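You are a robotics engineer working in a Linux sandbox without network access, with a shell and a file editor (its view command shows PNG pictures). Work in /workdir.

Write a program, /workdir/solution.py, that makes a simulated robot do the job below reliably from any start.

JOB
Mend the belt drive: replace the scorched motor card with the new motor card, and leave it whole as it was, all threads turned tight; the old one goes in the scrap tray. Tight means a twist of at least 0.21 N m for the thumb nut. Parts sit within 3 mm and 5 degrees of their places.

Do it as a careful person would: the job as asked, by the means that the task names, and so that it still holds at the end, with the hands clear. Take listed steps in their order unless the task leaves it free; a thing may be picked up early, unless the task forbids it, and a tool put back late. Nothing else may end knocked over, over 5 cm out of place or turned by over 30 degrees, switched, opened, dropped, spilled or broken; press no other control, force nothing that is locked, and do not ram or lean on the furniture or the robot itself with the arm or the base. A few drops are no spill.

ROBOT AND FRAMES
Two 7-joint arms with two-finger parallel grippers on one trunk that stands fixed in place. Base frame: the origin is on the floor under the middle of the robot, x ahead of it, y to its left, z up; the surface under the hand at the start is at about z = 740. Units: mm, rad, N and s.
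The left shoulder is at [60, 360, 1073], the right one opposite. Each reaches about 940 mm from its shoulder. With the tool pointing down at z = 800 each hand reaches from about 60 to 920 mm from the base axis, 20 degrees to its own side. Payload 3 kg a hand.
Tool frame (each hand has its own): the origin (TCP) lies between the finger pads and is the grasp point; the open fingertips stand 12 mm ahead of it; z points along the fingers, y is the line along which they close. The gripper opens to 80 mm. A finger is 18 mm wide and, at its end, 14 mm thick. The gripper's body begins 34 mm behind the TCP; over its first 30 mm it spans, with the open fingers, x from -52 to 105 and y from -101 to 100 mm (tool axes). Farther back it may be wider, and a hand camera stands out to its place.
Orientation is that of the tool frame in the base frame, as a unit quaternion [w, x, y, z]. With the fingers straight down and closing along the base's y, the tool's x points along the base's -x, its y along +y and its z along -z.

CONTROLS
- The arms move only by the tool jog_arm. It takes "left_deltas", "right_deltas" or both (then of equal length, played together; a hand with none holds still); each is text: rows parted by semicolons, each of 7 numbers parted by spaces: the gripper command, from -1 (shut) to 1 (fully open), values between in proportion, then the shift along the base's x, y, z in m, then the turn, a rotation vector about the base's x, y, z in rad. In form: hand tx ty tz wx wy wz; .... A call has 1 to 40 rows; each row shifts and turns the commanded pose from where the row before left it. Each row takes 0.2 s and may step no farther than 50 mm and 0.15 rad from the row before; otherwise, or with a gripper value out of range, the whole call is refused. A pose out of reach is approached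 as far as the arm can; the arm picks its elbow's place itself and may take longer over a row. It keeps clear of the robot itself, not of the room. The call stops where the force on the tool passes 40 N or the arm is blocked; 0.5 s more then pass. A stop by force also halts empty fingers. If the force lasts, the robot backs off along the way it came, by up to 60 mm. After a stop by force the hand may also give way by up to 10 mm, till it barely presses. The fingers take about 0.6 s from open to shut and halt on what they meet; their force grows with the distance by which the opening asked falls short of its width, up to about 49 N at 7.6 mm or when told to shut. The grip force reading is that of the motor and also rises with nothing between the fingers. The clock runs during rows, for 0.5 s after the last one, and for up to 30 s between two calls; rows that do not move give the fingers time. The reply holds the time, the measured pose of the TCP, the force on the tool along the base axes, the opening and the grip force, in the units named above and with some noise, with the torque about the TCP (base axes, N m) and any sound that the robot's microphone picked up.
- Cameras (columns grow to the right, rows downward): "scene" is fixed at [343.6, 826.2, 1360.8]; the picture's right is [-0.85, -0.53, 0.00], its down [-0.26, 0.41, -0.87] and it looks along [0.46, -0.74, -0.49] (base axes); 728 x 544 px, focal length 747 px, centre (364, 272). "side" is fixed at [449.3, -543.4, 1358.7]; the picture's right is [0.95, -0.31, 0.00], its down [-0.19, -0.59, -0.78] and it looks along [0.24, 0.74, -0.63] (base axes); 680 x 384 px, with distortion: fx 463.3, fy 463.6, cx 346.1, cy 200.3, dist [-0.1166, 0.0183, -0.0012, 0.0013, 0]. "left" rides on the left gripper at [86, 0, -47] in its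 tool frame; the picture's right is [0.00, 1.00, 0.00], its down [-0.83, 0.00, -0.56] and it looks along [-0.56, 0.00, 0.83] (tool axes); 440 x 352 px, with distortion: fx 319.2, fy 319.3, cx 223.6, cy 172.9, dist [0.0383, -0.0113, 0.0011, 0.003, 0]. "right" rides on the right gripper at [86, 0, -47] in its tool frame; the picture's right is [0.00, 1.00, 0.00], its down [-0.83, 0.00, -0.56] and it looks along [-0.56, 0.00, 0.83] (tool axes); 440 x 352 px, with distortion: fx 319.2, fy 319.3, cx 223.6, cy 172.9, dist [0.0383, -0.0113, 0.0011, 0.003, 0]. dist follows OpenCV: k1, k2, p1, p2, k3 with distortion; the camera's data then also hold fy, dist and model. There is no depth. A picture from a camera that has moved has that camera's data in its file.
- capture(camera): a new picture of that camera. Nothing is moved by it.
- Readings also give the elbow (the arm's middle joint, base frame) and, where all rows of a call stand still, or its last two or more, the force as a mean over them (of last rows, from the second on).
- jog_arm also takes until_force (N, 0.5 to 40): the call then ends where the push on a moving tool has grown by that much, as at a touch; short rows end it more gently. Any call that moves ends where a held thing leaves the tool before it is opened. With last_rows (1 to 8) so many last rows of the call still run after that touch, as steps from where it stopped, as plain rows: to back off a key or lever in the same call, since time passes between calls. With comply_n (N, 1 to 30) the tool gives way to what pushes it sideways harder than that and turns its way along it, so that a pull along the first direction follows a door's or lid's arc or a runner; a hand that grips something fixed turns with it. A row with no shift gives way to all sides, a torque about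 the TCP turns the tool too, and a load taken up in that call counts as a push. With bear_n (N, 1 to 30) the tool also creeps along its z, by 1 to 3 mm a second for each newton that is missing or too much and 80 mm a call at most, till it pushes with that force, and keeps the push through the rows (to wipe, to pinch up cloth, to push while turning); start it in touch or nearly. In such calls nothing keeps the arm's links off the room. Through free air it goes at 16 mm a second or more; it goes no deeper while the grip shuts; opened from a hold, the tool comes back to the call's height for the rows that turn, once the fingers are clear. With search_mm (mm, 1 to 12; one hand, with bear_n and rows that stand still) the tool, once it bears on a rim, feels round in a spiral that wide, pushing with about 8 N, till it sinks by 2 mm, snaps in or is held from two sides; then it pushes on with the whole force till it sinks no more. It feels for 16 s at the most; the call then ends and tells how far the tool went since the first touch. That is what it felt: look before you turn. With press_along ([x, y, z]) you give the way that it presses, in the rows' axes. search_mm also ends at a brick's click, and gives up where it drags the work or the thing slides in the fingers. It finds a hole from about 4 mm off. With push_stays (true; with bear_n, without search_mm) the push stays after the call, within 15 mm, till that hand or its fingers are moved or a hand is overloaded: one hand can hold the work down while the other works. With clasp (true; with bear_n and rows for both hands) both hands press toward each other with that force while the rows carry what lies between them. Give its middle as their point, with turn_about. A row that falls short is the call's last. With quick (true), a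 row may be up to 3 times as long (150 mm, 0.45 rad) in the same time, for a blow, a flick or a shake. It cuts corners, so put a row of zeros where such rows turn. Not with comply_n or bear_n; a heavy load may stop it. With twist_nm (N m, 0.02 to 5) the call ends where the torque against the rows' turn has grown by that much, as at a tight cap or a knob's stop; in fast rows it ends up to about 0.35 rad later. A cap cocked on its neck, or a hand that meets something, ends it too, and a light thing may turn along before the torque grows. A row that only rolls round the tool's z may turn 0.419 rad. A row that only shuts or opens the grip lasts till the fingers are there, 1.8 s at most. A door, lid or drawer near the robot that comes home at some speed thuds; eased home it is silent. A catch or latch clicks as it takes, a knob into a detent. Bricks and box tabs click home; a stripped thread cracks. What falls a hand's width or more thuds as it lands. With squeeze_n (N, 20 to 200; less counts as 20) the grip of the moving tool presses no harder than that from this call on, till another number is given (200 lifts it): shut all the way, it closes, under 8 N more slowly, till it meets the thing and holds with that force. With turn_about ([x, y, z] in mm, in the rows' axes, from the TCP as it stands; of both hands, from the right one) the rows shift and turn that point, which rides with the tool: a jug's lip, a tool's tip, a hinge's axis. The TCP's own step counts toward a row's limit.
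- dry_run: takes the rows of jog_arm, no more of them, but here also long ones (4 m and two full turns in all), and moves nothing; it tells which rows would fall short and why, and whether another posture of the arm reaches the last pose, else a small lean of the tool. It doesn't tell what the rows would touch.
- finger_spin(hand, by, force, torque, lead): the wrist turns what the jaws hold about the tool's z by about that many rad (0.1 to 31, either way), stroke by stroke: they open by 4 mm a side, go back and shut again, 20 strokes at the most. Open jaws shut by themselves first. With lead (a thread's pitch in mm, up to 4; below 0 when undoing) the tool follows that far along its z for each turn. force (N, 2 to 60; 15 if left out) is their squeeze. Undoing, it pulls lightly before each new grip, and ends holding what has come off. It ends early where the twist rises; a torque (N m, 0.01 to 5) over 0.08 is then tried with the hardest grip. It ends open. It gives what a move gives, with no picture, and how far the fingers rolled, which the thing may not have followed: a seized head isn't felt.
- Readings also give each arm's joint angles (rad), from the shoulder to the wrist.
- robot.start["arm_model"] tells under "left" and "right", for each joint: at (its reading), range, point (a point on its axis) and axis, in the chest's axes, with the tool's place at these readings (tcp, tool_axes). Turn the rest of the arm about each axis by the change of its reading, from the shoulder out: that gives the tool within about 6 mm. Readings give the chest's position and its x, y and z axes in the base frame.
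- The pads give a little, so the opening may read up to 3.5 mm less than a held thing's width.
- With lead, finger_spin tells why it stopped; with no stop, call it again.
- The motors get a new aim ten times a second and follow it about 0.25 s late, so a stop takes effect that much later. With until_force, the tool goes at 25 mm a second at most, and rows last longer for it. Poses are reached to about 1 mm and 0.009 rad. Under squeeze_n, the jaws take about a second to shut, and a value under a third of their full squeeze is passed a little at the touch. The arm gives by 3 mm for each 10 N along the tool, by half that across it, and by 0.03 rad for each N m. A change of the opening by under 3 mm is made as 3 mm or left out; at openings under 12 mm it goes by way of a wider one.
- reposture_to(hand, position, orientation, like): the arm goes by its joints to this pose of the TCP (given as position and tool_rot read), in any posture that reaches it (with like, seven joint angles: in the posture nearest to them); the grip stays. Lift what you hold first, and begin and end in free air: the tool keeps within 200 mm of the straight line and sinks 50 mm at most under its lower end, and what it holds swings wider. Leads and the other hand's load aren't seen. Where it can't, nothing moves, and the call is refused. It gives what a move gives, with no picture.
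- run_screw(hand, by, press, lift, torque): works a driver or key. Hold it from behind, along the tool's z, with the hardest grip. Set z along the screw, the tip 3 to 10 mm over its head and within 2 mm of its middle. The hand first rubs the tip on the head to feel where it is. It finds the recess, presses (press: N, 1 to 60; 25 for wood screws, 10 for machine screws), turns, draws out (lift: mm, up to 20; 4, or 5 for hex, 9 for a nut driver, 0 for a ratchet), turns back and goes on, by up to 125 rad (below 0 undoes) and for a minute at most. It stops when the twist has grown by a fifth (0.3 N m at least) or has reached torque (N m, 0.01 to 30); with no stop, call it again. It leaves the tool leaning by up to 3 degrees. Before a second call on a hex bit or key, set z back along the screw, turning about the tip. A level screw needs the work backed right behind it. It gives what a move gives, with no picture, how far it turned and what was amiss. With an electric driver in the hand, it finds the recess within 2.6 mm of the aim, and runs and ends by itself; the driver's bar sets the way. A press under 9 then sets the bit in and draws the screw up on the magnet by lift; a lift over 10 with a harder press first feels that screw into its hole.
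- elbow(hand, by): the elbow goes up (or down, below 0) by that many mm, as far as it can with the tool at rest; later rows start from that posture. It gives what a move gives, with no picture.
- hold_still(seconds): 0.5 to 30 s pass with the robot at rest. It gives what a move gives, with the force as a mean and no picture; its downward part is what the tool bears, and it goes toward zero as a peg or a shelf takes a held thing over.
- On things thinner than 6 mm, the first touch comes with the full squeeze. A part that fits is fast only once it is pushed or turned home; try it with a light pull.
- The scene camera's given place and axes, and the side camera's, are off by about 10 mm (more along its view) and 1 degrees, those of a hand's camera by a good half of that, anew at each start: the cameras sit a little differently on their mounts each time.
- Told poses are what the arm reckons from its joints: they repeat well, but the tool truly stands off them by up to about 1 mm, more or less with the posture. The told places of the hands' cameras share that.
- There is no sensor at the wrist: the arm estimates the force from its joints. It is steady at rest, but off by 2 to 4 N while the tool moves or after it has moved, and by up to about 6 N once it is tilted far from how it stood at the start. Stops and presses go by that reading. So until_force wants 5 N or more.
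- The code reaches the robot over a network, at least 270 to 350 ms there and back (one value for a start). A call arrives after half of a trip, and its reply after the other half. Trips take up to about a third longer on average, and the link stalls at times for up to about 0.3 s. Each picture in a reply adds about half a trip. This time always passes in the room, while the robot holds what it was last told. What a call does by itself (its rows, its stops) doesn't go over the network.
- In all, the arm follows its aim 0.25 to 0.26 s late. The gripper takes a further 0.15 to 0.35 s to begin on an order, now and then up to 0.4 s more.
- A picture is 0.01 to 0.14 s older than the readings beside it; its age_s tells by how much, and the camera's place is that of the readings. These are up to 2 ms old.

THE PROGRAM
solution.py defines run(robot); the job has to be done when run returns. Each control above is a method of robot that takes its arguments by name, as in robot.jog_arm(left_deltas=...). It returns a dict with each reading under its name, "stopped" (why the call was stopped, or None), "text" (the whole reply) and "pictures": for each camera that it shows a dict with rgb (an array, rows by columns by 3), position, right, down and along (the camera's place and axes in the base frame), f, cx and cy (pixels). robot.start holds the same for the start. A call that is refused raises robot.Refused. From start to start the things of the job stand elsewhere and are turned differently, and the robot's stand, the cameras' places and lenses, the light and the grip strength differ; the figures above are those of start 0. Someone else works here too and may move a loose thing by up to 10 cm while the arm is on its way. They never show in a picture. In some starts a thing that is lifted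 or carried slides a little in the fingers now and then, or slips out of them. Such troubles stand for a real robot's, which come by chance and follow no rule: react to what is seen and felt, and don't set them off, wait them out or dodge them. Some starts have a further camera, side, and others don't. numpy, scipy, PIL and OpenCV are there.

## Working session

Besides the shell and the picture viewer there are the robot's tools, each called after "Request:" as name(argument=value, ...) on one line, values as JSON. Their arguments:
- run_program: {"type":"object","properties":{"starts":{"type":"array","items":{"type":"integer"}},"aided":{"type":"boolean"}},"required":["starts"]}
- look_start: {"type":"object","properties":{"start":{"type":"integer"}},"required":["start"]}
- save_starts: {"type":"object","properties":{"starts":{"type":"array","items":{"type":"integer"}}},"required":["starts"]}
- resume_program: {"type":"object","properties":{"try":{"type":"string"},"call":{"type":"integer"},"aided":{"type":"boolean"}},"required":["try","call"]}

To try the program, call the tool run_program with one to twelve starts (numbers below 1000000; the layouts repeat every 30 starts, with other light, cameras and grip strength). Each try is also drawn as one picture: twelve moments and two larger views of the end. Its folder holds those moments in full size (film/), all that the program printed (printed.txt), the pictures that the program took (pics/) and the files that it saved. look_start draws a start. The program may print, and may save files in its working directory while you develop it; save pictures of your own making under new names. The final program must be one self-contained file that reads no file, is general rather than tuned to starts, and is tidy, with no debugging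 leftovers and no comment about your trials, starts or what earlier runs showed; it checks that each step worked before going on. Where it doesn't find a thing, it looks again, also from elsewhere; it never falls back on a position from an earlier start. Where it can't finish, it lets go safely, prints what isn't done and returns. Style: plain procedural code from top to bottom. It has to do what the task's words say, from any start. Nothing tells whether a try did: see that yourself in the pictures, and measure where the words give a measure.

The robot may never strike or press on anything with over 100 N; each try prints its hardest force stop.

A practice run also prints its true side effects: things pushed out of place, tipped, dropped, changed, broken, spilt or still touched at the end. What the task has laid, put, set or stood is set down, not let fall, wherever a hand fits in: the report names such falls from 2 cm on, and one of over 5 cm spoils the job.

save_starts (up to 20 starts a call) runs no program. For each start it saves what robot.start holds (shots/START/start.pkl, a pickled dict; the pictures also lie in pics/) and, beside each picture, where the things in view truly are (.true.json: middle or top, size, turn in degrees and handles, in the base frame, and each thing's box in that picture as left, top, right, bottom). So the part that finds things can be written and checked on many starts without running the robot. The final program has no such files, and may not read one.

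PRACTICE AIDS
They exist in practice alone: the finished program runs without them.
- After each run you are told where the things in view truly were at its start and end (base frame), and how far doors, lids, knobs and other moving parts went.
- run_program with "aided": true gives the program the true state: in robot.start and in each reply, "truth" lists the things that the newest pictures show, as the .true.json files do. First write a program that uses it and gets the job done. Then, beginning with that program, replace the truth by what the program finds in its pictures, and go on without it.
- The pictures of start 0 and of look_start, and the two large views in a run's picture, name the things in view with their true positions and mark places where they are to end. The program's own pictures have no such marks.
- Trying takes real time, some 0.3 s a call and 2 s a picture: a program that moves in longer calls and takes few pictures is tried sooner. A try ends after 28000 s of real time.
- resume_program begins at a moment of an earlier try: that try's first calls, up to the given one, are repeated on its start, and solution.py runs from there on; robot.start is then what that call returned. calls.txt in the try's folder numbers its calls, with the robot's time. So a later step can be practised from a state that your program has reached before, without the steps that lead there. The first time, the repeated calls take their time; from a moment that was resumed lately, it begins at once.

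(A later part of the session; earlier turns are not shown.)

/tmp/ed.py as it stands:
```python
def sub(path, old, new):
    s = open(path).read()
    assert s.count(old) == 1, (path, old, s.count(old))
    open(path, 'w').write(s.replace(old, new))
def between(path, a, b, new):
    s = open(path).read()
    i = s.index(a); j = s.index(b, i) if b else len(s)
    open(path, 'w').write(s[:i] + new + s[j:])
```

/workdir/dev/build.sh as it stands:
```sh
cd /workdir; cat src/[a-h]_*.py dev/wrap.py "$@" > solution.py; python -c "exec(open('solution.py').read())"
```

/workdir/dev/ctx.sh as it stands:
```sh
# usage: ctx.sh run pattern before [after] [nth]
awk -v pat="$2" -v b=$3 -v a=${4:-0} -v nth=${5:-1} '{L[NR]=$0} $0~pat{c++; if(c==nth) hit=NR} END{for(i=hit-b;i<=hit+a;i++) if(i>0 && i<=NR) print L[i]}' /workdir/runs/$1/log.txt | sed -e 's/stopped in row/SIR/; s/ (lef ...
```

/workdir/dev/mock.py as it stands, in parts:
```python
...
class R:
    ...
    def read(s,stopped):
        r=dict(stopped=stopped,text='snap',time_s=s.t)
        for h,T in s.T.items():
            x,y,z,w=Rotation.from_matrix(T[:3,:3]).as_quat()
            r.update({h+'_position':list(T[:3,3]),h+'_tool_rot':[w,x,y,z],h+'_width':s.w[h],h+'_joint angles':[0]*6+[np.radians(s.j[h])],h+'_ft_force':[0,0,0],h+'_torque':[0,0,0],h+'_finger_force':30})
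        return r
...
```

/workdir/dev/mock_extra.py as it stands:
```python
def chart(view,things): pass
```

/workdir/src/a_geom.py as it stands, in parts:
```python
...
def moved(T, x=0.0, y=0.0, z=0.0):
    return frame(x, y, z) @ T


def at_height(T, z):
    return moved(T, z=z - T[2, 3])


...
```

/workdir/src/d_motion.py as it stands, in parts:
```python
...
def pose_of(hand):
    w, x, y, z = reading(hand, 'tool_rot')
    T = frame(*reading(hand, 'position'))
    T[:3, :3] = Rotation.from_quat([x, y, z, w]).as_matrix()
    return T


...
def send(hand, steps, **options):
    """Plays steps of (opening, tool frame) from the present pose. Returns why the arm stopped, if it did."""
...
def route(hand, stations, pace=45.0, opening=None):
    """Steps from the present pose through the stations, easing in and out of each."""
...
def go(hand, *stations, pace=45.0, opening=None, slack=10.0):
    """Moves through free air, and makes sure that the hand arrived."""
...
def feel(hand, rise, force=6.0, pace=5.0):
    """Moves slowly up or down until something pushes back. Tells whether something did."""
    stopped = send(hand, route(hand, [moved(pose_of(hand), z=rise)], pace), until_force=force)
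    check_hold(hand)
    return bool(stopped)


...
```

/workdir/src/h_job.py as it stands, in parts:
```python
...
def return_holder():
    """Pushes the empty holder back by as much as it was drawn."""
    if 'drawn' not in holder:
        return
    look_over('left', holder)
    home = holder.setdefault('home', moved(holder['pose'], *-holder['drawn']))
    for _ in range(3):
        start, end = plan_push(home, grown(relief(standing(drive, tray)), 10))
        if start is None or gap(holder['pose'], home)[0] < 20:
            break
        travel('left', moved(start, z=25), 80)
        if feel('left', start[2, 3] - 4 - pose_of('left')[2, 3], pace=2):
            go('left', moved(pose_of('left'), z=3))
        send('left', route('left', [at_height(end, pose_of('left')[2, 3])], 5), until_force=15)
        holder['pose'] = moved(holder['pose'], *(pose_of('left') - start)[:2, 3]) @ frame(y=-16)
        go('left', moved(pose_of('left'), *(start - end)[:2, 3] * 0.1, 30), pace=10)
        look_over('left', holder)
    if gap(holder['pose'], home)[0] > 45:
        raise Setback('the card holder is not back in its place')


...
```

View /workdir/runs/027_start56/film.png

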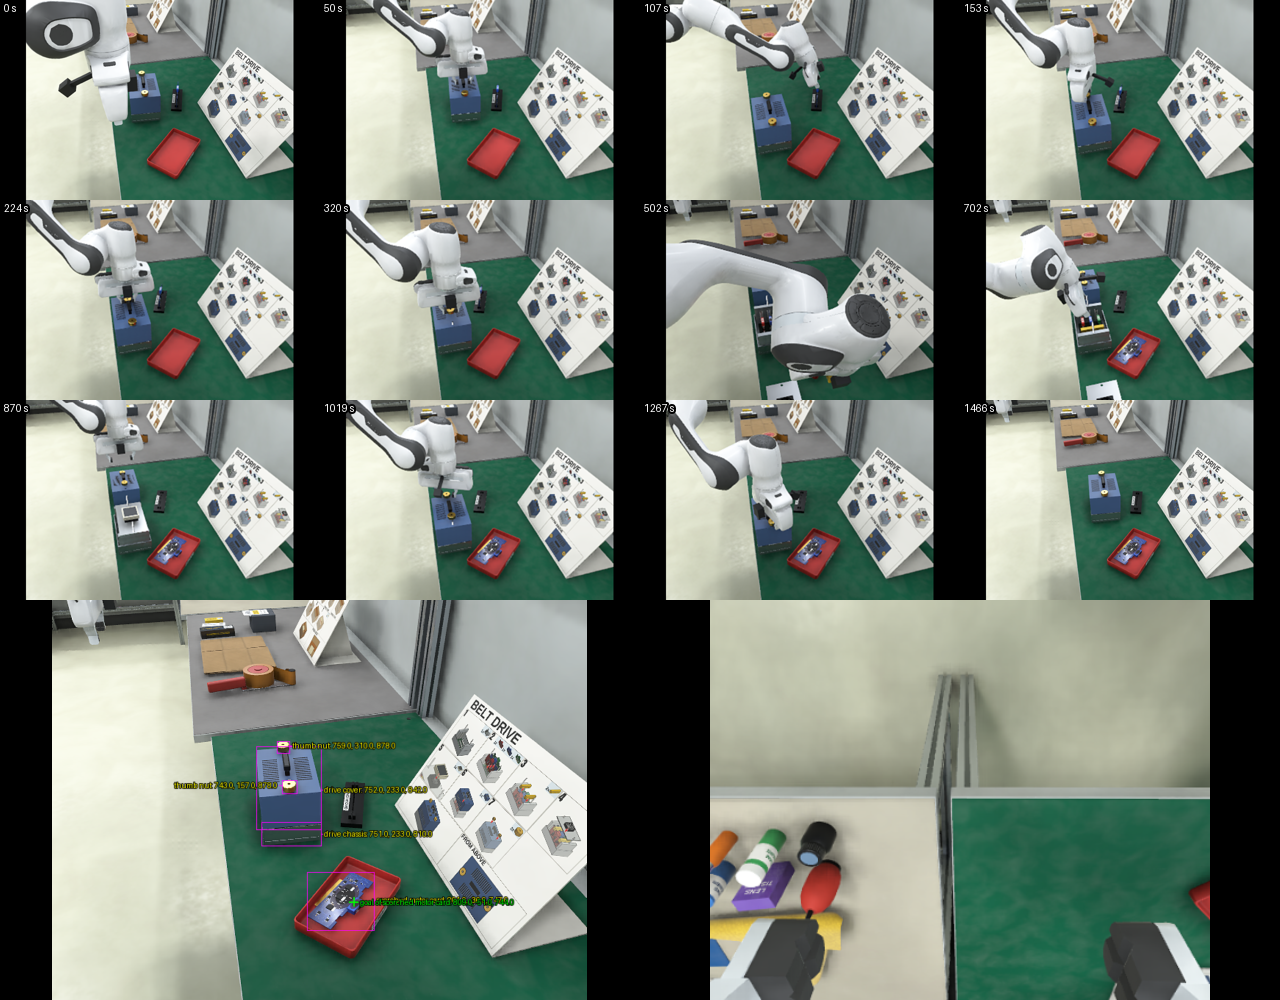

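```bash
cd /workdir; grep -h " l feel<return_holder\| l return_holder" runs/027_start4*/log.txt runs/027_start5[578]/log.txt runs/022*/log.txt| cut -c1-200 | sed 's/stopped in//; s/(left hand)//' ; for s in 44 47 48 57 58; do echo == $s; grep -n -B0 "!!!!\|   locate\|   rescue\|   shove\|side step" runs/027_start$s/log.txt | cut -c1-200; done
```

```text
#472 1195/1948 l feel<return_holder [792.1, 334.5, 754.5] y-25 l20 e 0.2 0.7 1.6|0.0 -0.0 -0.0 F 1 -2 2 Tz 0.01 w 79.6 0.0 j-11 54 14 -26 [' row 16 : FORCE, as far along as t']
#474 1199/1953 l return_holder [839.4, 323.6, 757.3] y-25 l20 e -45.9 9.7 0.0|-0.3 -0.1 -0.1 F 1 1 0 Tz -0.24 w 79.6 0.1 j-8 61 13 -25 [' row 12 : FORCE, as far along as t']
#479 1213/1967 l feel<return_holder [823.6, 319.4, 754.7] y-25 l20 e 0.4 0.2 1.8|-0.0 0.0 0.0 F 0 -0 1 Tz 0.02 w 79.6 1.0 j-8 59 12 -25 [' row 16 : FORCE, as far along as t']
#481 1218/1973 l return_holder [885.1, 313.3, 757.4] y-25 l20 e -0.2 -0.6 -0.2|-0.1 0.2 -0.0 F -0 1 -2 Tz -0.16 w 79.6 0.1 j-5 72 12 -25 
#454 1192/1988 l feel<return_holder [753.2, 289.6, 752.6] y17 l0 e -0.1 0.5 2.1|-0.1 -0.0 0.0 F -2 2 4 Tz 0.16 w 79.5 0.0 j6 52 0 23 [' row 16 : FORCE, as far along as t']
#456 1195/1992 l return_holder [777.3, 292.9, 756.1] y17 l0 e -20.6 -2.2 0.5|0.0 0.0 0.1 F 1 -1 -0 Tz 0.02 w 79.5 0.0 j5 56 0 22 [' row 7 : FORCE, as far along as th']
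== 44
269:!!!! Setback: the card comb slipped out of the fingers.
--
278:   locate card comb 3 6 1.00 (799.8 491.4 740.0|-0.2 0.0 0.0)
== 47
186:!!!! Setback: the air filter did not come down flat.
--
194:   locate air filter 3 3 0.88 (680.5 300.5 740.0|-0.2 0.0 0.0)
--
471:!!!! Setback: the fingers missed the fan plate.
--
483:   locate fan plate 3 1 1.03 (671.5 -289.0 740.0|91.0 0.0 0.0)
== 48
263:!!!! Setback: the card comb did not come down flat.
--
271:   locate card comb 3 6 0.96 (632.8 575.2 740.0|89.9 0.0 0.0)
== 57
103:!!!! Setback: the thumb nut did not come down flat.
--
111:   locate thumb nut 3 4 0.82 (630.3 105.6 869.9|3.8 -1.5 -0.9)
--
236:!!!! Setback: the fan plate slipped out of the fingers.
--
245:   locate fan plate 3 1 0.94 (630.3 59.7 833.1|90.6 0.0 -0.0)
== 58
152:!!!! Setback: the cover slipped out of the fingers.
--
160:   locate cover 3 1 0.76 (623.5 78.1 787.6|90.6 0.2 -0.4)
--
387:!!!! Setback: the card comb is no longer between the fingers.
--
400:   locate card comb 3 6 0.91 (567.8 504.4 738.8|1.2 3.2 -0.5)
--
403:   rescue card comb ('left', 'pinch', '(568.4 504.5 753.9|-88.8 0.0 176.8)', 13.2, 'target', '(632.0 528.0 740.0|-90.0 0.0 0.0)', 'tool', '(632.0 527.7 755.1|0.0 0.5 180.0)')
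--
429:   locate card comb 3 6 0.96 (632.7 526.9 740.0|89.3 0.0 0.0)
```

```bash
cd /workdir; f(){ sed -n "$2,$3p" runs/027_start$1/log.txt | cut -c1-165 | grep -v "travel\|PIC"; echo; }; f 47 174 186; f 47 458 484; f 48 250 263; f 57 101 112
```

```text
   grasp air filter [-0.22 -0.57 -0.47  0.03 -1.86  0.12] ['0.90', '0.26', '0.46', '0.40'] (668.4 19.8 923.2|-90.0 -1.9 -0.0)
     TRUE air filter [669.0, 21.0, 930.0] -90.0 0 [923.0, 937.0]
   grasp air filter [-0.84 -0.68  2.38  0.   -1.58 -0.21] ['0.60', '0.16', '0.14', '0.57'] (679.4 299.4 919.9|-89.6 0.0 -0.2)
     TRUE air filter [680.0, 301.0, 922.0] -90.0 1 [915.0, 930.0]
#133 358/661 l go<settle<lower [680.4, 301.5, 779.6] y-90 l1 e -0.3 0.7 -0.8|-0.1 0.2 -0.1 F 0 1 0 Tz 0.04 w 57.0 23.9 j2 39 4 -79 
#134 362/666 l feel<sink<lower [681.3, 300.6, 760.7] y-90 l2 e 0.9 -0.9 7.3|0.2 -0.0 -0.0 F -0 1 3 Tz 0.01 w 57.0 23.8 j2 41 3 -79 ['stopped in row 15 (left hand): F
#135 364/669 l feel<sink<lower [681.3, 300.6, 760.7] y-90 l2 e 0.0 0.0 7.3|0.0 0.0 -0.0 F 0 -0 3 Tz -0.04 w 57.0 24.2 j2 41 4 -79 ['stopped in row 6 (left hand): FOR
#136 366/671 l set_jaws<let_go<put [681.4, 300.5, 760.6] y-90 l2 e 0.1 -0.1 -0.1|0.0 0.0 0.0 F 0 -1 3 Tz -0.03 w 76.0 0.1 j2 41 4 -79 
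#137 367/672 l go<let_go<put [680.7, 301.4, 799.6] y-90 l2 e -0.7 0.9 -1.0|0.0 0.0 -0.0 F 0 2 1 Tz -0.11 w 76.0 0.0 j1 36 4 -79 
!!!! Setback: the air filter did not come down flat.

   recognise drive True (670.2 20.0 740.0|-90.8 0.0 0.0) edge 0.73 like 0.60 share 0.79
     TRUE drive chassis [670.0, 21.0, 810.0] -90.0 0 [740.0, 881.0]
   recognise fan plate True (667.6 -191.0 740.0|-89.9 0.0 0.0) edge 0.91 like 0.92 share 0.81
     TRUE fan plate [668.0, -191.0, 750.0] -89.0 0 [740.0, 761.0]
#306 746/1069 r go<descend<reach_for [667.6, -191.0, 816.3] y90 l0 e -0.0 -0.0 -0.7|0.1 -0.1 -0.1 F -1 -0 -0 Tz 0.17 w 70.0 0.1 j1 36 15 -65 
#307 748/1070 r go<settle<descend [667.9, -191.1, 779.8] y90 l0 e 0.3 -0.1 0.8|0.2 -0.1 0.3 F -2 1 0 Tz 0.18 w 70.0 0.0 j2 41 14 -65 
#308 752/1072 r feel<sink<descend [668.2, -191.7, 756.8] y90 l0 e 0.3 -0.6 -0.2|-0.2 -0.0 -0.0 F -1 0 -0 Tz 0.15 w 70.0 0.0 j2 44 13 -64 
   close-up fan plate 0.40 0.67
#310 754/1075 r set_jaws<grasp<pick [668.1, -191.7, 756.9] y90 l0 e -0.1 0.0 0.1|0.0 0.0 0.0 F -0 0 0 Tz 0.15 w 0.0 31.2 j2 44 13 -64 
#311 756/1075 r set_jaws<grasp<pick [668.1, -191.7, 756.9] y90 l0 e 0.0 0.0 0.0|0.2 0.0 0.0 F -1 0 0 Tz 0.16 w 70.0 0.0 j2 44 13 -64 
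!!!! Setback: the fingers missed the fan plate.
#312 764/1080 r feel<recover [667.7, -191.3, 935.0] y90 l0 e -0.4 0.4 0.0|0.0 -0.0 -0.0 F 0 0 -1 Tz 0.11 w 70.0 0.0 j-2 24 19 -69 
   recognise fan plate False (667.6 -191.0 740.0|-89.9 0.0 0.0) edge 0.28 like 0.07 share 1.00
     TRUE fan plate [672.0, -288.0, 750.0] -88.0 0 [740.0, 761.0]
   locate fan plate 3 1 1.03 (671.5 -289.0 740.0|91.0 0.0 0.0)
     TRUE fan plate [672.0, -288.0, 750.0] -88.0 0 [740.0, 761.0]

   grasp card comb [ 1.35 -0.47 -2.67 -0.53 -0.76  0.64] ['0.89', '0.89', '0.89', '0.89'] (624.7 -1.6 912.5|-91.5 0.5 0.6)
     TRUE card comb [625.0, -2.0, 920.0] -91.0 1 [910.0, 929.0]
   grasp card comb [ 0.85 -0.44 -2.69 -0.44 -0.44  0.65] ['0.91', '0.91', '0.91', '0.91'] (632.4 576.2 912.6|-90.0 -0.0 -0.3)
     TRUE card comb [633.0, 493.0, 749.0] -89.0 0 [740.0, 759.0]
     TRUE card comb [632.0, 576.0, 920.0] -89.0 2 [909.0, 931.0]
#183 484/781 l go<settle<lower [650.6, 576.4, 784.8] y1 l23 e -0.2 -0.0 -0.4|-0.5 0.3 0.1 F -0 -1 2 Tz 0.02 w 12.9 43.6 j-17 49 -2 -15 
#184 489/786 l feel<sink<lower [651.1, 576.8, 763.5] y1 l23 e 0.5 0.4 5.3|0.0 -0.1 0.0 F -0 0 2 Tz 0.12 w 12.9 42.8 j-17 51 -2 -15 ['stopped in row 18 (left hand): F
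#185 491/788 l feel<sink<lower [651.3, 576.8, 763.5] y1 l23 e 0.2 0.0 5.3|0.0 -0.0 0.0 F -0 0 1 Tz 0.12 w 12.9 43.3 j-17 51 -2 -15 ['stopped in row 6 (left hand): FO
#186 493/790 l set_jaws<let_go<put [651.3, 576.8, 763.5] y1 l23 e 0.0 0.0 0.0|0.0 0.0 0.0 F 0 0 0 Tz 0.13 w 19.0 0.0 j-17 51 -2 -15 
#187 494/791 l go<let_go<put [650.9, 576.8, 803.0] y1 l23 e -0.4 0.0 -0.5|0.0 -0.0 0.0 F -1 -2 -2 Tz -0.2 w 19.0 0.1 j-17 47 -2 -15 
!!!! Setback: the card comb did not come down flat.

#75 206/382 l set_jaws<let_go<put [629.9, 106.2, 888.9] y-89 l0 e 0.0 0.0 0.0|0.0 0.0 0.0 F -2 0 -1 Tz 0.09 w 42.3 0.1 j23 26 1 -64 
#76 207/384 l go<let_go<put [629.8, 106.1, 929.0] y-89 l0 e -0.1 -0.1 0.1|0.0 -0.0 0.0 F -1 2 -0 Tz -0.06 w 42.3 0.0 j22 22 2 -64 
!!!! Setback: the thumb nut did not come down flat.
#77 209/386 l feel<recover [629.9, 106.6, 934.7] y-89 l0 e 0.1 0.5 -0.3|0.0 -0.0 0.0 F -1 2 -1 Tz -0.11 w 42.3 0.1 j22 22 2 -64 
   locate thumb nut 3 4 0.82 (630.3 105.6 869.9|3.8 -1.5 -0.9)
     TRUE thumb nut [630.0, 106.0, 878.0] -45.0 0 [870.0, 887.0]
```

```bash
cd /workdir; f(){ sed -n "$2,$3p" runs/027_start$1/log.txt | cut -c1-165 | grep -v "travel\|PIC"; echo; }; f 58 143 162; f 58 372 403; f 57 228 247; f 44 260 280
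```

```text
   recognise drive True (624.3 79.1 740.0|-89.2 0.0 0.0) edge 0.95 like 0.66 share 0.70
     TRUE drive chassis [623.0, 79.0, 810.0] -90.0 0 [740.0, 881.0]
#111 319/584 r go<descend<reach_for [623.6, 79.4, 946.3] y91 l0 e -0.7 0.3 -1.7|0.0 0.0 0.0 F -2 -1 2 Tz 0.04 w 40.0 0.0 j26 37 15 -47 
#112 321/585 r go<settle<descend [624.2, 79.2, 910.8] y91 l0 e -0.1 0.1 0.8|0.0 0.0 0.0 F -1 -0 3 Tz 0.23 w 40.0 0.0 j26 40 15 -47 
#113 325/588 r feel<sink<descend [624.4, 79.4, 887.4] y91 l0 e 0.2 0.2 -0.6|0.0 0.0 0.0 F -0 2 1 Tz 0.04 w 40.0 0.1 j26 42 14 -46 
#114 326/589 r set_jaws<grasp<pick [623.9, 79.4, 887.4] y90 l0 e -0.5 0.0 0.0|0.0 0.0 -0.3 F -2 2 1 Tz -0.14 w 13.9 37.7 j27 42 14 -46 
   took cover (624.3 79.1 788.0|-89.2 0.0 0.0) [ 0.33  0.   -0.6   0.    0.    0.  ]
#115 329/597 r feel<lift<pick [624.5, 79.7, 932.2] y91 l0 e 0.6 0.3 -8.2|0.0 -0.2 0.3 F -1 0 0 Tz -0.34 w 0.0 29.8 j26 39 15 -47 ['stopped in row 10 (right hand): th
!!!! Setback: the cover slipped out of the fingers.
#116 330/598 r set_jaws<recover [624.4, 79.7, 932.4] y91 l0 e -0.1 0.0 0.2|-0.0 0.2 -0.0 F -1 0 0 Tz -0.32 w 9.9 0.1 j26 39 15 -47 
   locate cover 3 1 0.76 (623.5 78.1 787.6|90.6 0.2 -0.4)
     TRUE drive cover [623.0, 78.0, 842.0] -90.0 0 [788.0, 896.0]

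     TRUE card comb [621.0, 515.0, 749.0] -180.0 0 [740.0, 759.0]
   recognise drive True (623.8 79.4 740.0|-90.6 0.0 0.0) edge 0.63 like 0.46 share 0.89
     TRUE drive chassis [623.0, 79.0, 810.0] -90.0 0 [740.0, 881.0]
   recognise card comb True (621.3 515.8 740.0|179.9 0.0 0.0) edge 0.90 like 0.99 share 1.00
     TRUE card comb [632.0, 444.0, 749.0] -90.0 0 [740.0, 759.0]
     TRUE card comb [621.0, 515.0, 749.0] -180.0 0 [740.0, 759.0]
#261 680/998 l go<descend<reach_for [620.9, 534.7, 822.8] y90 l22 e -0.4 -0.1 -0.2|-0.1 0.2 0.1 F -1 2 1 Tz -0.09 w 19.2 0.1 j-15 33 -7 45 
#262 682/999 l go<settle<descend [621.1, 535.0, 784.8] y90 l22 e -0.2 0.2 -0.2|0.2 -0.0 0.1 F -3 -1 2 Tz -0.05 w 19.2 0.0 j-16 37 -6 43 
#263 686/1001 l feel<sink<descend [621.4, 534.7, 763.5] y90 l22 e 0.3 -0.3 0.5|0.0 -0.0 -0.0 F -1 0 3 Tz 0.01 w 19.2 0.1 j-16 40 -5 42 
!!!! Setback: the card comb is no longer between the fingers.
#265 694/1007 l feel<recover [621.5, 534.6, 933.2] y90 l22 e 0.1 -0.1 -0.0|0.0 0.0 -0.0 F -2 2 3 Tz -0.12 w 19.2 0.0 j-14 21 -9 51 
   recognise card comb False (621.3 515.8 740.0|179.9 0.0 0.0) edge 0.05 like -0.39 share 1.00
     TRUE card comb [632.0, 444.0, 749.0] -90.0 0 [740.0, 759.0]
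     TRUE card comb [568.0, 505.0, 749.0] -178.0 0 [740.0, 759.0]
   locate card comb 3 6 0.91 (567.8 504.4 738.8|1.2 3.2 -0.5)
     TRUE card comb [632.0, 444.0, 749.0] -90.0 0 [740.0, 759.0]
     TRUE card comb [568.0, 505.0, 749.0] -178.0 0 [740.0, 759.0]
   rescue card comb ('left', 'pinch', '(568.4 504.5 753.9|-88.8 0.0 176.8)', 13.2, 'target', '(632.0 528.0 740.0|-90.0 0.0 0.0)', 'tool', '(632.0 527.7 755.1|0.0 0.5

   recognise drive True (631.1 59.1 740.0|-89.6 0.0 0.0) edge 0.88 like 0.96 share 0.86
     TRUE drive chassis [631.0, 60.0, 810.0] -90.0 0 [740.0, 881.0]
#164 430/754 l go<descend<reach_for [631.8, 59.3, 908.9] y-90 l0 e 0.7 0.4 -0.1|0.0 -0.2 0.1 F -1 1 0 Tz 0.04 w 70.0 0.0 j22 28 6 -59 
#165 432/755 l go<settle<descend [630.9, 59.1, 871.6] y-90 l0 e -0.2 0.2 0.6|0.0 -0.2 0.0 F -1 -0 -1 Tz 0.06 w 70.0 0.1 j23 31 6 -59 
#166 436/758 l feel<sink<descend [630.9, 59.1, 848.8] y-90 l0 e 0.0 0.0 -0.2|-0.0 -0.0 0.1 F -2 0 -0 Tz 0.08 w 70.0 0.0 j23 34 6 -59 
#167 438/761 l set_jaws<grasp<pick [630.9, 59.1, 848.8] y-90 l0 e 0.0 0.0 0.0|0.0 0.0 -0.1 F -2 1 -0 Tz 0.07 w 49.7 47.5 j23 34 6 -59 
   took fan plate (631.1 58.9 832.0|-89.6 0.0 0.0) [-0.23  0.   -0.2   0.    0.    0.  ]
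#168 440/764 l feel<lift<pick [631.3, 59.2, 878.8] y-90 l0 e 0.4 0.1 -24.0|-0.0 -0.0 0.1 F -0 2 0 Tz -0.04 w 0.0 36.0 j22 30 6 -59 ['stopped in row 7 (left hand): th
!!!! Setback: the fan plate slipped out of the fingers.
#169 441/765 l set_jaws<recover [631.3, 59.2, 878.7] y-90 l0 e 0.0 0.0 -0.1|0.0 0.0 0.0 F -0 2 -0 Tz -0.02 w 10.1 0.1 j22 30 6 -59 
#170 444/767 l feel<recover [631.2, 58.8, 935.2] y-90 l0 e -0.1 -0.4 0.2|0.0 -0.0 -0.0 F -1 -0 -1 Tz -0.01 w 10.1 0.1 j22 25 7 -59 
   locate fan plate 3 1 0.94 (630.3 59.7 833.1|90.6 0.0 -0.0)
     TRUE fan plate [631.0, 60.0, 842.0] -90.0 0 [832.0, 853.0]

   grasp card comb [-0.5   0.89 -0.45  0.02  0.48 -0.46] ['1.00', '1.00', '1.00', '1.00'] (671.9 -22.4 910.7|-89.6 0.1 0.2)
     TRUE card comb [672.0, -22.0, 920.0] -90.0 0 [910.0, 930.0]
   grasp card comb [-0.51 -0.04 -0.21  0.05  0.17 -0.46] ['1.00', '1.00', '1.00', '1.00'] (799.1 491.0 910.1|-0.1 -0.0 -0.2)
     TRUE card comb [680.0, 552.0, 749.0] -90.0 0 [740.0, 759.0]
     TRUE card comb [799.0, 492.0, 920.0] 0.0 0 [910.0, 930.0]
#191 493/749 l go<settle<lower [799.5, 473.9, 788.4] y-91 l22 e -0.5 0.3 0.4|-0.1 -0.1 -0.1 F 0 0 -2 Tz 0.12 w 13.1 37.2 j-10 58 8 -74 
#192 497/752 l feel<sink<lower [800.0, 473.3, 773.5] y-91 l22 e 0.5 -0.6 12.5|0.0 -0.0 0.0 F -1 1 2 Tz -0.03 w 0.0 28.6 j-10 59 7 -74 ['stopped in row 13 (left hand)
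!!!! Setback: the card comb slipped out of the fingers.
#193 498/754 l set_jaws<recover [800.0, 473.2, 773.5] y-91 l22 e 0.0 -0.1 0.0|0.0 0.0 0.0 F -1 1 1 Tz -0.11 w 10.1 0.2 j-10 59 7 -74 
#194 506/761 l feel<recover [800.6, 473.6, 933.3] y-91 l22 e 0.6 0.4 0.1|0.0 -0.0 0.0 F -1 0 -0 Tz -0.02 w 10.1 0.0 j-11 44 10 -80 
   locate card comb 3 6 1.00 (799.8 491.4 740.0|-0.2 0.0 0.0)
     TRUE card comb [680.0, 552.0, 749.0] -90.0 0 [740.0, 759.0]
     TRUE card comb [800.0, 492.0, 749.0] 0.0 0 [740.0, 759.0]
```

```bash
cd /workdir; cat > /tmp/p1.py <<'EOF'
exec(open('/tmp/ed.py').read())
sub('src/h_job.py', '''        if feel('left', start[2, 3] - 4 - pose_of('left')[2, 3], pace=2):
            go('left', moved(pose_of('left'), z=3))
        send('left', route('left', [at_height(end, pose_of('left')[2, 3])], 5), until_force=15)
''', '''        feel('left', start[2, 3] - 8 - pose_of('left')[2, 3], pace=1.6)
        go('left', moved(pose_of('left'), z=3))
        send('left', route('left', [at_height(end, pose_of('left')[2, 3])], 4), until_force=24)
''')
EOF
python /tmp/p1.py; python dev/mock.py 014_start37 dev/mock_extra.py | tail -3; sh dev/build.sh
```

```text
  881  309 return_drive 
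  914  321 withdraw 
end 917.900000000031 323
```

Request:
run_program(starts=[60,61,62,63,64,65,66,67,68,69,70,71], aided=true)

```text
start 60: the program ran to its end; ended at 1200 s after 492 calls; force stops 0; side effects: none; picture: runs/028_start60/film.png
truly, at the start (base frame, mm): drive chassis middle [739.0, 179.0, 810.0], turned -71.0 degrees; drive cover middle [739.0, 179.0, 842.0], turned -71.0 degrees; motor card middle [836.0, 452.0, 781.0], turned -102.0 degrees; thumb nut middle [714.0, 251.0, 878.0], turned -71.0 degrees; thumb nut middle [764.0, 106.0, 878.0], turned -71.0 degrees; scrap top [757.0, -99.0, 744.0], turned -90.0 degrees; card holder middle [836.0, 452.0, 752.0], turned -102.0 degrees
truly, at the end (base frame, mm): drive chassis middle [738.0, 179.0, 810.0], turned -71.0 degrees; drive cover middle [739.0, 179.0, 842.0], turned -70.0 degrees; thumb nut middle [713.0, 252.0, 878.0], turned -65.0 degrees; thumb nut middle [763.0, 107.0, 878.0], turned -64.0 degrees; scorched motor card middle [777.0, -82.0, 747.0], turned -90.0 degrees; scrap top [757.0, -99.0, 744.0], turned -90.0 degrees; loupe middle [610.0, -680.0, 767.0], turned -90.0 degrees; swab tube middle [618.0, -750.0, 782.0], turned -90.0 degrees
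sim 1200 real 2181 calls 492 pics 100

start 61: the program ran to its end; ended at 522 s after 202 calls; force stops 0; side effects: none; picture: runs/028_start61/film.png
truly, at the start (base frame, mm): drive chassis middle [762.0, 132.0, 810.0], turned -90.0 degrees; drive cover middle [762.0, 132.0, 842.0], turned -90.0 degrees; motor card middle [803.0, 373.0, 781.0], turned -122.0 degrees; thumb nut middle [762.0, 209.0, 878.0], turned -90.0 degrees; thumb nut middle [762.0, 55.0, 878.0], turned -90.0 degrees; scrap top [718.0, -83.0, 744.0], turned -18.0 degrees; scrap tray middle [718.0, -83.0, 752.0], turned -18.0 degrees; card holder middle [803.0, 373.0, 752.0], turned -122.0 degrees
truly, at the end (base frame, mm): drive chassis middle [624.0, 121.0, 810.0], turned -91.0 degrees; card comb middle [631.0, -407.0, 749.0], turned -90.0 degrees; card comb middle [624.0, 79.0, 814.0], turned -91.0 degrees; fan plate middle [620.0, -263.0, 750.0], turned -91.0 degrees; air filter middle [633.0, 588.0, 747.0], turned -91.0 degrees; drive cover middle [621.0, 372.0, 794.0], turned -91.0 degrees; speed card middle [654.0, 121.0, 791.0], turned -91.0 degrees; motor card middle [803.0, 373.0, 781.0], turned -122.0 degrees; brake card middle [594.0, 121.0, 791.0], turned -91.0 degrees; thumb nut middle [622.0, 418.0, 830.0], turned -48.0 degrees; thumb nut middle [620.0, 326.0, 830.0], turned -45.0 degrees; scorched motor card middle [624.0, 121.0, 791.0], turned -91.0 degrees; scrap top [718.0, -83.0, 744.0], turned -18.0 degrees; loupe middle [610.0, -680.0, 767.0], turned -90.0 degrees; swab tube middle [618.0, -750.0, 782.0], turned -90.0 degrees
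Setback: the card comb did not come down flat.
Setback: the right arm fell short.
Setback: the right arm fell short.
Setback: the right arm fell short.
Setback: the right arm fell short.
Setback: the right arm fell short.
Setback: the right arm fell short.
Setback: the right arm fell short.
Not done: take off the card comb; take off the card comb; put the scorched card in the tray; fit the new card; refit the card comb; refit the card comb; refit the fan plate; refit the air filter; refit the cover; refit a thumb nut; refit a thumb nut; put the card holder back; put the drive back.
sim 522 real 987 calls 202 pics 31

start 62: the program ran to its end; ended at 1243 s after 508 calls; force stops 0; side effects: none; picture: runs/028_start62/film.png
truly, at the start (base frame, mm): drive chassis middle [737.0, -79.0, 810.0], turned -103.0 degrees; drive cover middle [737.0, -79.0, 842.0], turned -103.0 degrees; motor card middle [889.0, 345.0, 781.0], turned -103.0 degrees; thumb nut middle [754.0, -3.0, 878.0], turned -103.0 degrees; thumb nut middle [719.0, -154.0, 878.0], turned -103.0 degrees; scrap top [816.0, -339.0, 744.0], turned -76.0 degrees; scrap tray middle [816.0, -339.0, 752.0], turned -76.0 degrees
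truly, at the end (base frame, mm): drive chassis middle [737.0, -78.0, 810.0], turned -102.0 degrees; drive cover middle [738.0, -79.0, 842.0], turned -102.0 degrees; motor card middle [737.0, -79.0, 791.0], turned -102.0 degrees; thumb nut middle [753.0, -3.0, 878.0], turned -112.0 degrees; thumb nut middle [722.0, -154.0, 878.0], turned -94.0 degrees; scorched motor card middle [834.0, -333.0, 747.0], turned -77.0 degrees; scrap top [816.0, -339.0, 744.0], turned -76.0 degrees
sim 1243 real 2252 calls 508 pics 104

start 63: the program ran to its end; ended at 1255 s after 495 calls; force stops 0; side effects: none; picture: runs/028_start63/film.png
truly, at the start (base frame, mm): drive chassis middle [739.0, 97.0, 810.0], turned -131.0 degrees; drive cover middle [739.0, 97.0, 842.0], turned -131.0 degrees; motor card middle [816.0, 361.0, 781.0], turned -78.0 degrees; thumb nut middle [790.0, 155.0, 878.0], turned -131.0 degrees; thumb nut middle [689.0, 39.0, 878.0], turned -131.0 degrees; scrap top [903.0, -200.0, 744.0], turned -118.0 degrees
truly, at the end (base frame, mm): drive chassis middle [740.0, 95.0, 810.0], turned -132.0 degrees; drive cover middle [741.0, 94.0, 842.0], turned -132.0 degrees; motor card middle [740.0, 95.0, 791.0], turned -132.0 degrees; thumb nut middle [792.0, 153.0, 878.0], turned -119.0 degrees; thumb nut middle [689.0, 38.0, 878.0], turned -129.0 degrees; scorched motor card middle [911.0, -208.0, 747.0], turned -114.0 degrees; scrap top [903.0, -200.0, 744.0], turned -118.0 degrees
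sim 1254 real 2244 calls 495 pics 103

start 64: the program ran to its end; ended at 1203 s after 470 calls; force stops 1, the hardest at 40 N; side effects: none; picture: runs/028_start64/film.png
truly, at the start (base frame, mm): drive chassis middle [707.0, 110.0, 810.0], turned -82.0 degrees; drive cover middle [707.0, 110.0, 842.0], turned -82.0 degrees; motor card middle [746.0, 505.0, 781.0], turned -92.0 degrees; thumb nut middle [696.0, 186.0, 878.0], turned -82.0 degrees; thumb nut middle [717.0, 34.0, 878.0], turned -82.0 degrees; scrap top [870.0, -122.0, 744.0], turned -96.0 degrees; card holder middle [746.0, 505.0, 752.0], turned -92.0 degrees; scrap tray middle [870.0, -122.0, 752.0], turned -96.0 degrees
truly, at the end (base frame, mm): drive chassis middle [708.0, 109.0, 810.0], turned -82.0 degrees; drive cover middle [708.0, 110.0, 842.0], turned -82.0 degrees; motor card middle [708.0, 109.0, 791.0], turned -82.0 degrees; thumb nut middle [697.0, 186.0, 878.0], turned -88.0 degrees; thumb nut middle [719.0, 33.0, 878.0], turned -61.0 degrees; scorched motor card middle [888.0, -116.0, 747.0], turned 90.0 degrees; scrap top [870.0, -122.0, 744.0], turned -96.0 degrees; loupe middle [610.0, -630.0, 767.0], turned -90.0 degrees; swab tube middle [618.0, -700.0, 782.0], turned -90.0 degrees; air blower middle [683.0, -635.0, 801.0], turned -90.0 degrees
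sim 1203 real 2168 calls 470 pics 97

start 65: the program ran to its end; ended at 1324 s after 554 calls; force stops 0; side effects: none; picture: runs/028_start65/film.png
truly, at the start (base frame, mm): drive chassis middle [761.0, 95.0, 810.0], turned -52.0 degrees; drive cover middle [761.0, 95.0, 842.0], turned -52.0 degrees; motor card middle [754.0, 369.0, 781.0], turned -61.0 degrees; thumb nut middle [714.0, 155.0, 878.0], turned -52.0 degrees; thumb nut middle [809.0, 34.0, 878.0], turned -52.0 degrees; scrap top [733.0, -180.0, 744.0], turned -110.0 degrees; scrap tray middle [733.0, -180.0, 752.0], turned -110.0 degrees
truly, at the end (base frame, mm): drive chassis middle [763.0, 95.0, 810.0], turned -53.0 degrees; drive cover middle [764.0, 96.0, 842.0], turned -53.0 degrees; motor card middle [763.0, 95.0, 791.0], turned -53.0 degrees; thumb nut middle [717.0, 157.0, 878.0], turned -65.0 degrees; thumb nut middle [810.0, 34.0, 878.0], turned -54.0 degrees; scorched motor card middle [758.0, -173.0, 747.0], turned -110.0 degrees; scrap top [733.0, -180.0, 744.0], turned -110.0 degrees
Setback: the left arm fell short.
Setback: the air filter slipped out of the fingers.
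sim 1324 real 2485 calls 554 pics 114

start 66: the program ran to its end; ended at 1202 s after 470 calls; force stops 0; side effects: none; picture: runs/028_start66/film.png
truly, at the start (base frame, mm): drive chassis middle [668.0, 109.0, 810.0], turned -103.0 degrees; drive cover middle [668.0, 109.0, 842.0], turned -103.0 degrees; motor card middle [772.0, 326.0, 781.0], turned -69.0 degrees; thumb nut middle [685.0, 184.0, 878.0], turned -103.0 degrees; thumb nut middle [650.0, 34.0, 878.0], turned -103.0 degrees; scrap top [767.0, -132.0, 744.0], turned -5.0 degrees; card holder middle [772.0, 326.0, 752.0], turned -69.0 degrees; scrap tray middle [767.0, -132.0, 752.0], turned -5.0 degrees
truly, at the end (base frame, mm): drive chassis middle [668.0, 108.0, 810.0], turned -102.0 degrees; drive cover middle [668.0, 107.0, 842.0], turned -102.0 degrees; motor card middle [668.0, 108.0, 791.0], turned -102.0 degrees; thumb nut middle [684.0, 183.0, 878.0], turned -76.0 degrees; thumb nut middle [651.0, 33.0, 878.0], turned -100.0 degrees; scorched motor card middle [766.0, -113.0, 747.0], turned -7.0 degrees; scrap top [767.0, -132.0, 744.0], turned -5.0 degrees
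sim 1202 real 2172 calls 470 pics 97

start 67: the program ran to its end; ended at 1388 s after 543 calls; force stops 0; side effects: none; picture: runs/028_start67/film.png
truly, at the start (base frame, mm): drive chassis middle [696.0, 168.0, 810.0], turned -135.0 degrees; drive cover middle [696.0, 168.0, 842.0], turned -135.0 degrees; motor card middle [909.0, 215.0, 781.0], turned -73.0 degrees; thumb nut middle [750.0, 222.0, 878.0], turned -135.0 degrees; thumb nut middle [641.0, 113.0, 878.0], turned -135.0 degrees; scrap top [788.0, -171.0, 744.0], turned -114.0 degrees
truly, at the end (base frame, mm): drive chassis middle [695.0, 168.0, 810.0], turned -135.0 degrees; drive cover middle [695.0, 167.0, 842.0], turned -135.0 degrees; motor card middle [694.0, 168.0, 791.0], turned -135.0 degrees; thumb nut middle [749.0, 222.0, 878.0], turned -128.0 degrees; thumb nut middle [640.0, 113.0, 878.0], turned -127.0 degrees; scorched motor card middle [806.0, -178.0, 747.0], turned -115.0 degrees; scrap top [788.0, -171.0, 744.0], turned -114.0 degrees
sim 1388 real 2550 calls 543 pics 110

start 68: the program ran to its end; ended at 2328 s after 1173 calls; force stops 0; side effects: none; picture: runs/028_start68/film.png
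truly, at the start (base frame, mm): drive chassis middle [688.0, 254.0, 810.0], turned -106.0 degrees; drive cover middle [688.0, 254.0, 842.0], turned -106.0 degrees; motor card middle [906.0, 366.0, 781.0], turned -90.0 degrees; thumb nut middle [709.0, 327.0, 878.0], turned -106.0 degrees; thumb nut middle [666.0, 180.0, 878.0], turned -106.0 degrees; scrap top [791.0, -3.0, 744.0], turned 125.0 degrees; scrap tray middle [791.0, -3.0, 752.0], turned 125.0 degrees
truly, at the end (base frame, mm): drive chassis middle [632.0, 180.0, 810.0], turned -89.0 degrees; card comb middle [644.0, -206.0, 749.0], turned -92.0 degrees; card comb middle [645.0, -288.0, 749.0], turned -90.0 degrees; fan plate middle [621.0, -61.0, 750.0], turned -92.0 degrees; drive cover middle [621.0, 395.0, 794.0], turned -92.0 degrees; speed card middle [662.0, 181.0, 791.0], turned -89.0 degrees; motor card middle [850.0, 525.0, 743.0], turned -87.0 degrees; brake card middle [602.0, 180.0, 791.0], turned -89.0 degrees; thumb nut middle [623.0, 443.0, 830.0], turned -48.0 degrees; thumb nut middle [616.0, 348.0, 830.0], turned -47.0 degrees; scorched motor card middle [807.0, 2.0, 747.0], turned -60.0 degrees; scrap top [791.0, -3.0, 744.0], turned 125.0 degrees; loupe middle [610.0, -730.0, 767.0], turned -90.0 degrees
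Setback: the new card does not come to rest in its place.
Setback: the new card does not come to rest in its place.
Setback: the new card does not come to rest in its place.
Setback: the new card does not come to rest in its place.
Setback: the new card does not come to rest in its place.
Setback: the new card does not come to rest in its place.
Setback: the new card does not come to rest in its place.
Setback: the new card does not come to rest in its place.
Not done: fit the new card; refit the card comb; refit the card comb; refit the fan plate; refit the air filter; refit the cover; refit a thumb nut; refit a thumb nut; put the card holder back; put the drive back.
sim 2327 real 4211 calls 1173 pics 195

start 69: the program ran to its end; ended at 1152 s after 459 calls; force stops 0; side effects: none; picture: runs/028_start69/film.png
truly, at the start (base frame, mm): drive chassis middle [702.0, 152.0, 810.0], turned -103.0 degrees; drive cover middle [702.0, 152.0, 842.0], turned -103.0 degrees; motor card middle [823.0, 434.0, 781.0], turned -59.0 degrees; thumb nut middle [720.0, 227.0, 878.0], turned -103.0 degrees; thumb nut middle [685.0, 77.0, 878.0], turned -103.0 degrees; scrap top [775.0, -97.0, 744.0], turned -112.0 degrees; scrap tray middle [775.0, -97.0, 752.0], turned -112.0 degrees; card holder middle [823.0, 434.0, 752.0], turned -59.0 degrees
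truly, at the end (base frame, mm): drive chassis middle [703.0, 153.0, 810.0], turned -103.0 degrees; drive cover middle [703.0, 153.0, 842.0], turned -104.0 degrees; motor card middle [703.0, 153.0, 791.0], turned -103.0 degrees; thumb nut middle [721.0, 228.0, 878.0], turned -86.0 degrees; thumb nut middle [685.0, 78.0, 878.0], turned -100.0 degrees; scorched motor card middle [784.0, -118.0, 747.0], turned -111.0 degrees; scrap top [775.0, -97.0, 744.0], turned -112.0 degrees; loupe middle [610.0, -680.0, 767.0], turned -90.0 degrees; swab tube middle [618.0, -750.0, 782.0], turned -90.0 degrees
sim 1152 real 2120 calls 459 pics 97

start 70: the program ran to its end; ended at 1347 s after 573 calls; force stops 0; side effects: none; picture: runs/028_start70/film.png
truly, at the start (base frame, mm): drive chassis middle [767.0, 89.0, 810.0], turned -72.0 degrees; drive cover middle [767.0, 89.0, 842.0], turned -72.0 degrees; motor card middle [834.0, 404.0, 781.0], turned -67.0 degrees; thumb nut middle [743.0, 162.0, 878.0], turned -72.0 degrees; thumb nut middle [790.0, 15.0, 878.0], turned -72.0 degrees; scrap top [743.0, -176.0, 744.0], turned -65.0 degrees; scrap tray middle [743.0, -176.0, 752.0], turned -65.0 degrees
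truly, at the end (base frame, mm): drive chassis middle [767.0, 89.0, 810.0], turned -72.0 degrees; drive cover middle [767.0, 90.0, 842.0], turned -72.0 degrees; motor card middle [767.0, 89.0, 791.0], turned -72.0 degrees; thumb nut middle [743.0, 162.0, 878.0], turned -75.0 degrees; thumb nut middle [790.0, 16.0, 878.0], turned -61.0 degrees; scorched motor card middle [761.0, -167.0, 747.0], turned -66.0 degrees; scrap top [743.0, -176.0, 744.0], turned -65.0 degrees; loupe middle [610.0, -730.0, 767.0], turned -90.0 degrees
sim 1347 real 2499 calls 573 pics 113

start 71: the program ran to its end; ended at 1314 s after 501 calls; force stops 0; side effects: none; picture: runs/028_start71/film.png
truly, at the start (base frame, mm): drive chassis middle [788.0, -50.0, 810.0], turned -152.0 degrees; drive cover middle [788.0, -50.0, 842.0], turned -152.0 degrees; motor card middle [876.0, 275.0, 781.0], turned -104.0 degrees; thumb nut middle [856.0, -14.0, 878.0], turned -152.0 degrees; thumb nut middle [720.0, -86.0, 878.0], turned -152.0 degrees; scrap top [805.0, -274.0, 744.0], turned -91.0 degrees
truly, at the end (base frame, mm): drive chassis middle [788.0, -49.0, 810.0], turned -153.0 degrees; drive cover middle [788.0, -49.0, 842.0], turned -153.0 degrees; motor card middle [788.0, -49.0, 791.0], turned -153.0 degrees; thumb nut middle [857.0, -14.0, 878.0], turned -152.0 degrees; thumb nut middle [720.0, -84.0, 878.0], turned -147.0 degrees; scorched motor card middle [826.0, -275.0, 747.0], turned -91.0 degrees; scrap top [805.0, -274.0, 744.0], turned -91.0 degrees
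Setback: the air filter slipped out of the fingers.
sim 1314 real 2411 calls 501 pics 105
```

```bash
cd /workdir; sh dev/ctx.sh 028_start61 'did not come down' 14 22 1 260
```

```text
#160 r go<lift<pick [605.2, 162.4, 933.9] y180 l22 e -0.8 0.1 0.8|0.0 -0.0 -0.0 F 1 0 -1 Tz 0.0 w 13.0 42.2 j-109 
#161 PIC 30 right measure_grasp<pick<park
   grasp card comb [-0.21  0.27  1.29  0.03  0.24 -0.45] ['1.00', '1.00', '1.00', '1.00'] (624.7 162.1 909.8|-89.5 -0.4 0.5)
     TRUE card comb [624.0, 163.0, 920.0] -90.0 0 [911.0, 930.0]
     TRUE card comb [624.0, 79.0, 814.0] -91.0 0 [804.0, 823.0]
#162 r go<travel<lower [613.3, -408.2, 933.6] y180 l21 e 0.6 -0.5 -0.5|0.2 0.3 0.0 F 2 0 1 Tz 0.03 w 13.0 42.1 j-181 
#163 PIC 31 right measure_grasp<lower<put
   grasp card comb [-0.06  0.24  1.21  0.05  0.23 -0.6 ] ['1.00', '1.00', '1.00', '1.00'] (632.5 -408.3 909.3|-89.8 0.1 -0.3)
     TRUE card comb [632.0, -408.0, 920.0] -91.0 1 [910.0, 930.0]
#164 r go<settle<lower [612.0, -407.3, 789.0] y180 l22 e -0.6 0.5 -0.1|0.1 0.1 0.2 F 0 -1 1 Tz -0.1 w 13.0 42.4 j-166 
#165 r feel<sink<lower [612.5, -407.7, 766.9] y180 l22 e 0.5 -0.4 4.8|-0.0 -0.6 -0.0 F 1 1 3 Tz 0.0 w 13.0 42.3 j-165 ['SIR 18: FORCE
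#166 r feel<sink<lower [612.6, -407.6, 766.8] y180 l22 e 0.1 0.1 4.7|-0.2 -0.1 0.1 F 1 1 2 Tz 0.06 w 13.0 42.4 j-165 ['SIR 5: FORCE
#167 r set_jaws<let_go<put [612.7, -407.6, 766.8] y180 l22 e 0.1 0.0 0.0|-0.1 0.6 -0.0 F 2 1 1 Tz 0.03 w 19.0 0.0 j-165 
#168 r go<let_go<put [612.4, -407.7, 806.6] y180 l22 e -0.3 -0.1 -0.2|-0.1 0.0 -0.0 F 1 0 0 Tz -0.12 w 19.0 0.0 j-165 
!!!! Setback: the card comb did not come down flat.
#169 r feel<recover [612.3, -407.4, 933.0] y180 l22 e -0.1 0.3 -0.2|0.1 -0.0 0.0 F 2 -0 -1 Tz 0.13 w 19.0 0.1 j-178 
#170 r recover [612.4, -406.7, 933.6] y-120 l22 e 0.1 0.7 0.6|-0.2 -0.2 0.3 F 1 0 1 Tz -0.05 w 19.0 0.1 j-209 
#171 r go<travel<look_round [608.1, -407.5, 938.9] y-106 l18 e 30.9 -4.3 -41.3|6.4 -18.9 -102.2 F 1 0 0 Tz -0.11 w 79.9 0.0 j-209 ['right hand out of reach, approached as far as the arm can: row 4 (row 4: joint 7 at its end (1 is at the shoulder); short by 2.0
#172 r go<travel<look_round [638.7, -411.4, 897.7] y-106 l18 e -0.3 0.4 0.1|-0.2 0.0 0.1 F 2 0 1 Tz 0.09 w 79.9 0.0 j-209 
!!!! Setback: the right arm fell short.
#173 r feel<recover [639.4, -413.4, 901.1] y-107 l18 e 0.7 -2.0 -32.7|-0.4 -0.2 -0.5 F 2 1 1 Tz -0.01 w 79.9 0.2 j-209 ['right hand out of reach, approached as far as the arm can: row 2 (row 2: joint 7 at its end (1 is at the shoulder); short by 4.0 mm and 0.0
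#174 r recover [639.4, -413.4, 901.0] y-107 l18 e 0.0 0.0 -0.1|18.3 -0.4 -57.1 F 2 1 1 Tz 0.0 w 79.9 0.1 j-209 ['right hand out of reach, approached as far as the arm can: row 1 (row 1: joint 7 at its end (1 is at the shoulder); short by 0.0 mm and 0.349 rad)'
#175 r go<unwind<travel [639.6, -413.8, 907.0] y-107 l18 e 0.2 -0.4 -113.0|0.1 -0.5 -0.0 F 0 1 2 Tz -0.05 w 79.9 0.0 j-209 ['right hand out of reach, approached as far as the arm can: row 1 (row 1: joint 7 at its end (1 is at the shoulder); short by 13.0 mm an
#176 r go<unwind<travel [639.7, -413.5, 794.9] y-107 l18 e -0.1 0.7 0.9|-0.0 0.0 0.1 F 2 0 0 Tz 0.01 w 79.9 0.1 j-204 
!!!! Setback: the right arm fell short.
#177 r feel<recover [639.9, -415.3, 912.7] y-107 l18 e 0.2 -1.8 -21.0|0.0 0.1 -0.6 F 1 2 -0 Tz 0.02 w 79.9 0.2 j-209 ['right hand out of reach, approached as far as the arm can: row 25 (row 25: joint 7 at its end (1 is at the shoulder); short by 3.0 mm and 0.0
#178 r recover [639.9, -415.3, 912.6] y-107 l18 e 0.0 0.0 -0.1|18.7 -0.5 -57.0 F 1 1 -0 Tz 0.02 w 79.9 0.0 j-209 ['right hand out of reach, approached as far as the arm can: row 1 (row 1: joint 7 at its end (1 is at the shoulder); short by 0.0 mm and 0.349 rad
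#179 r go<unwind<travel [640.5, -416.9, 923.1] y-108 l18 e 0.6 -1.6 -96.9|0.0 0.1 -0.6 F 0 1 0 Tz 0.01 w 79.9 0.0 j-209 ['right hand out of reach, approached as far as the arm can: row 1 (row 1: joint 7 at its end (1 is at the shoulder); short by 8.0 mm and 0.
#180 r go<unwind<travel [641.3, -418.2, 826.2] y-108 l18 e 0.2 0.3 0.0|-0.0 -0.2 -0.0 F 2 0 1 Tz -0.03 w 79.9 0.0 j-205 
!!!! Setback: the right arm fell short.
#181 r feel<recover [641.0, -420.7, 926.7] y-108 l19 e -0.3 -2.5 -7.0|0.3 -0.4 -0.5 F 1 2 0 Tz -0.08 w 79.9 0.1 j-209 ['right hand out of reach, approached as far as the arm can: row 22 (row 22: joint 7 at its end (1 is at the shoulder); short by 4.0 mm and 0.
#182 r recover [641.0, -420.5, 926.6] y-108 l19 e 0.0 0.2 -0.1|19.0 -0.5 -56.9 F 2 2 0 Tz -0.09 w 79.9 0.0 j-209 ['right hand out of reach, approached as far as the arm can: row 1 (row 1: joint 7 at its end (1 is at the shoulder); short by 0.0 mm and 0.349 rad
#183 r go<unwind<travel [641.7, -422.3, 935.3] y-108 l19 e 0.7 -1.8 -84.7|0.1 -0.0 0.2 F 0 0 0 Tz -0.12 w 79.9 0.0 j-209 ['right hand out of reach, approached as far as the arm can: row 1 (row 1: joint 7 at its end (1 is at the shoulder); short by 7.0 mm and 0
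#184 r go<unwind<travel [642.7, -423.6, 851.1] y-108 l19 e 0.3 0.5 0.5|-0.1 -0.1 -0.1 F -0 -0 0 Tz 0.01 w 79.9 0.0 j-207 
!!!! Setback: the right arm fell short.
#185 r feel<recover [643.1, -423.5, 933.0] y-109 l19 e 0.4 0.1 -0.7|0.0 0.1 -0.5 F 1 1 1 Tz -0.02 w 79.9 0.1 j-209 
#186 r recover [642.7, -423.7, 932.8] y-109 l19 e -0.4 -0.2 -0.2|19.1 -0.7 -56.9 F 1 1 1 Tz -0.05 w 79.9 0.1 j-209 ['right hand out of reach, approached as far as the arm can: row 1 (row 1: joint 7 at its end (1 is at the shoulder); short by 0.0 mm and 0.349 r
```

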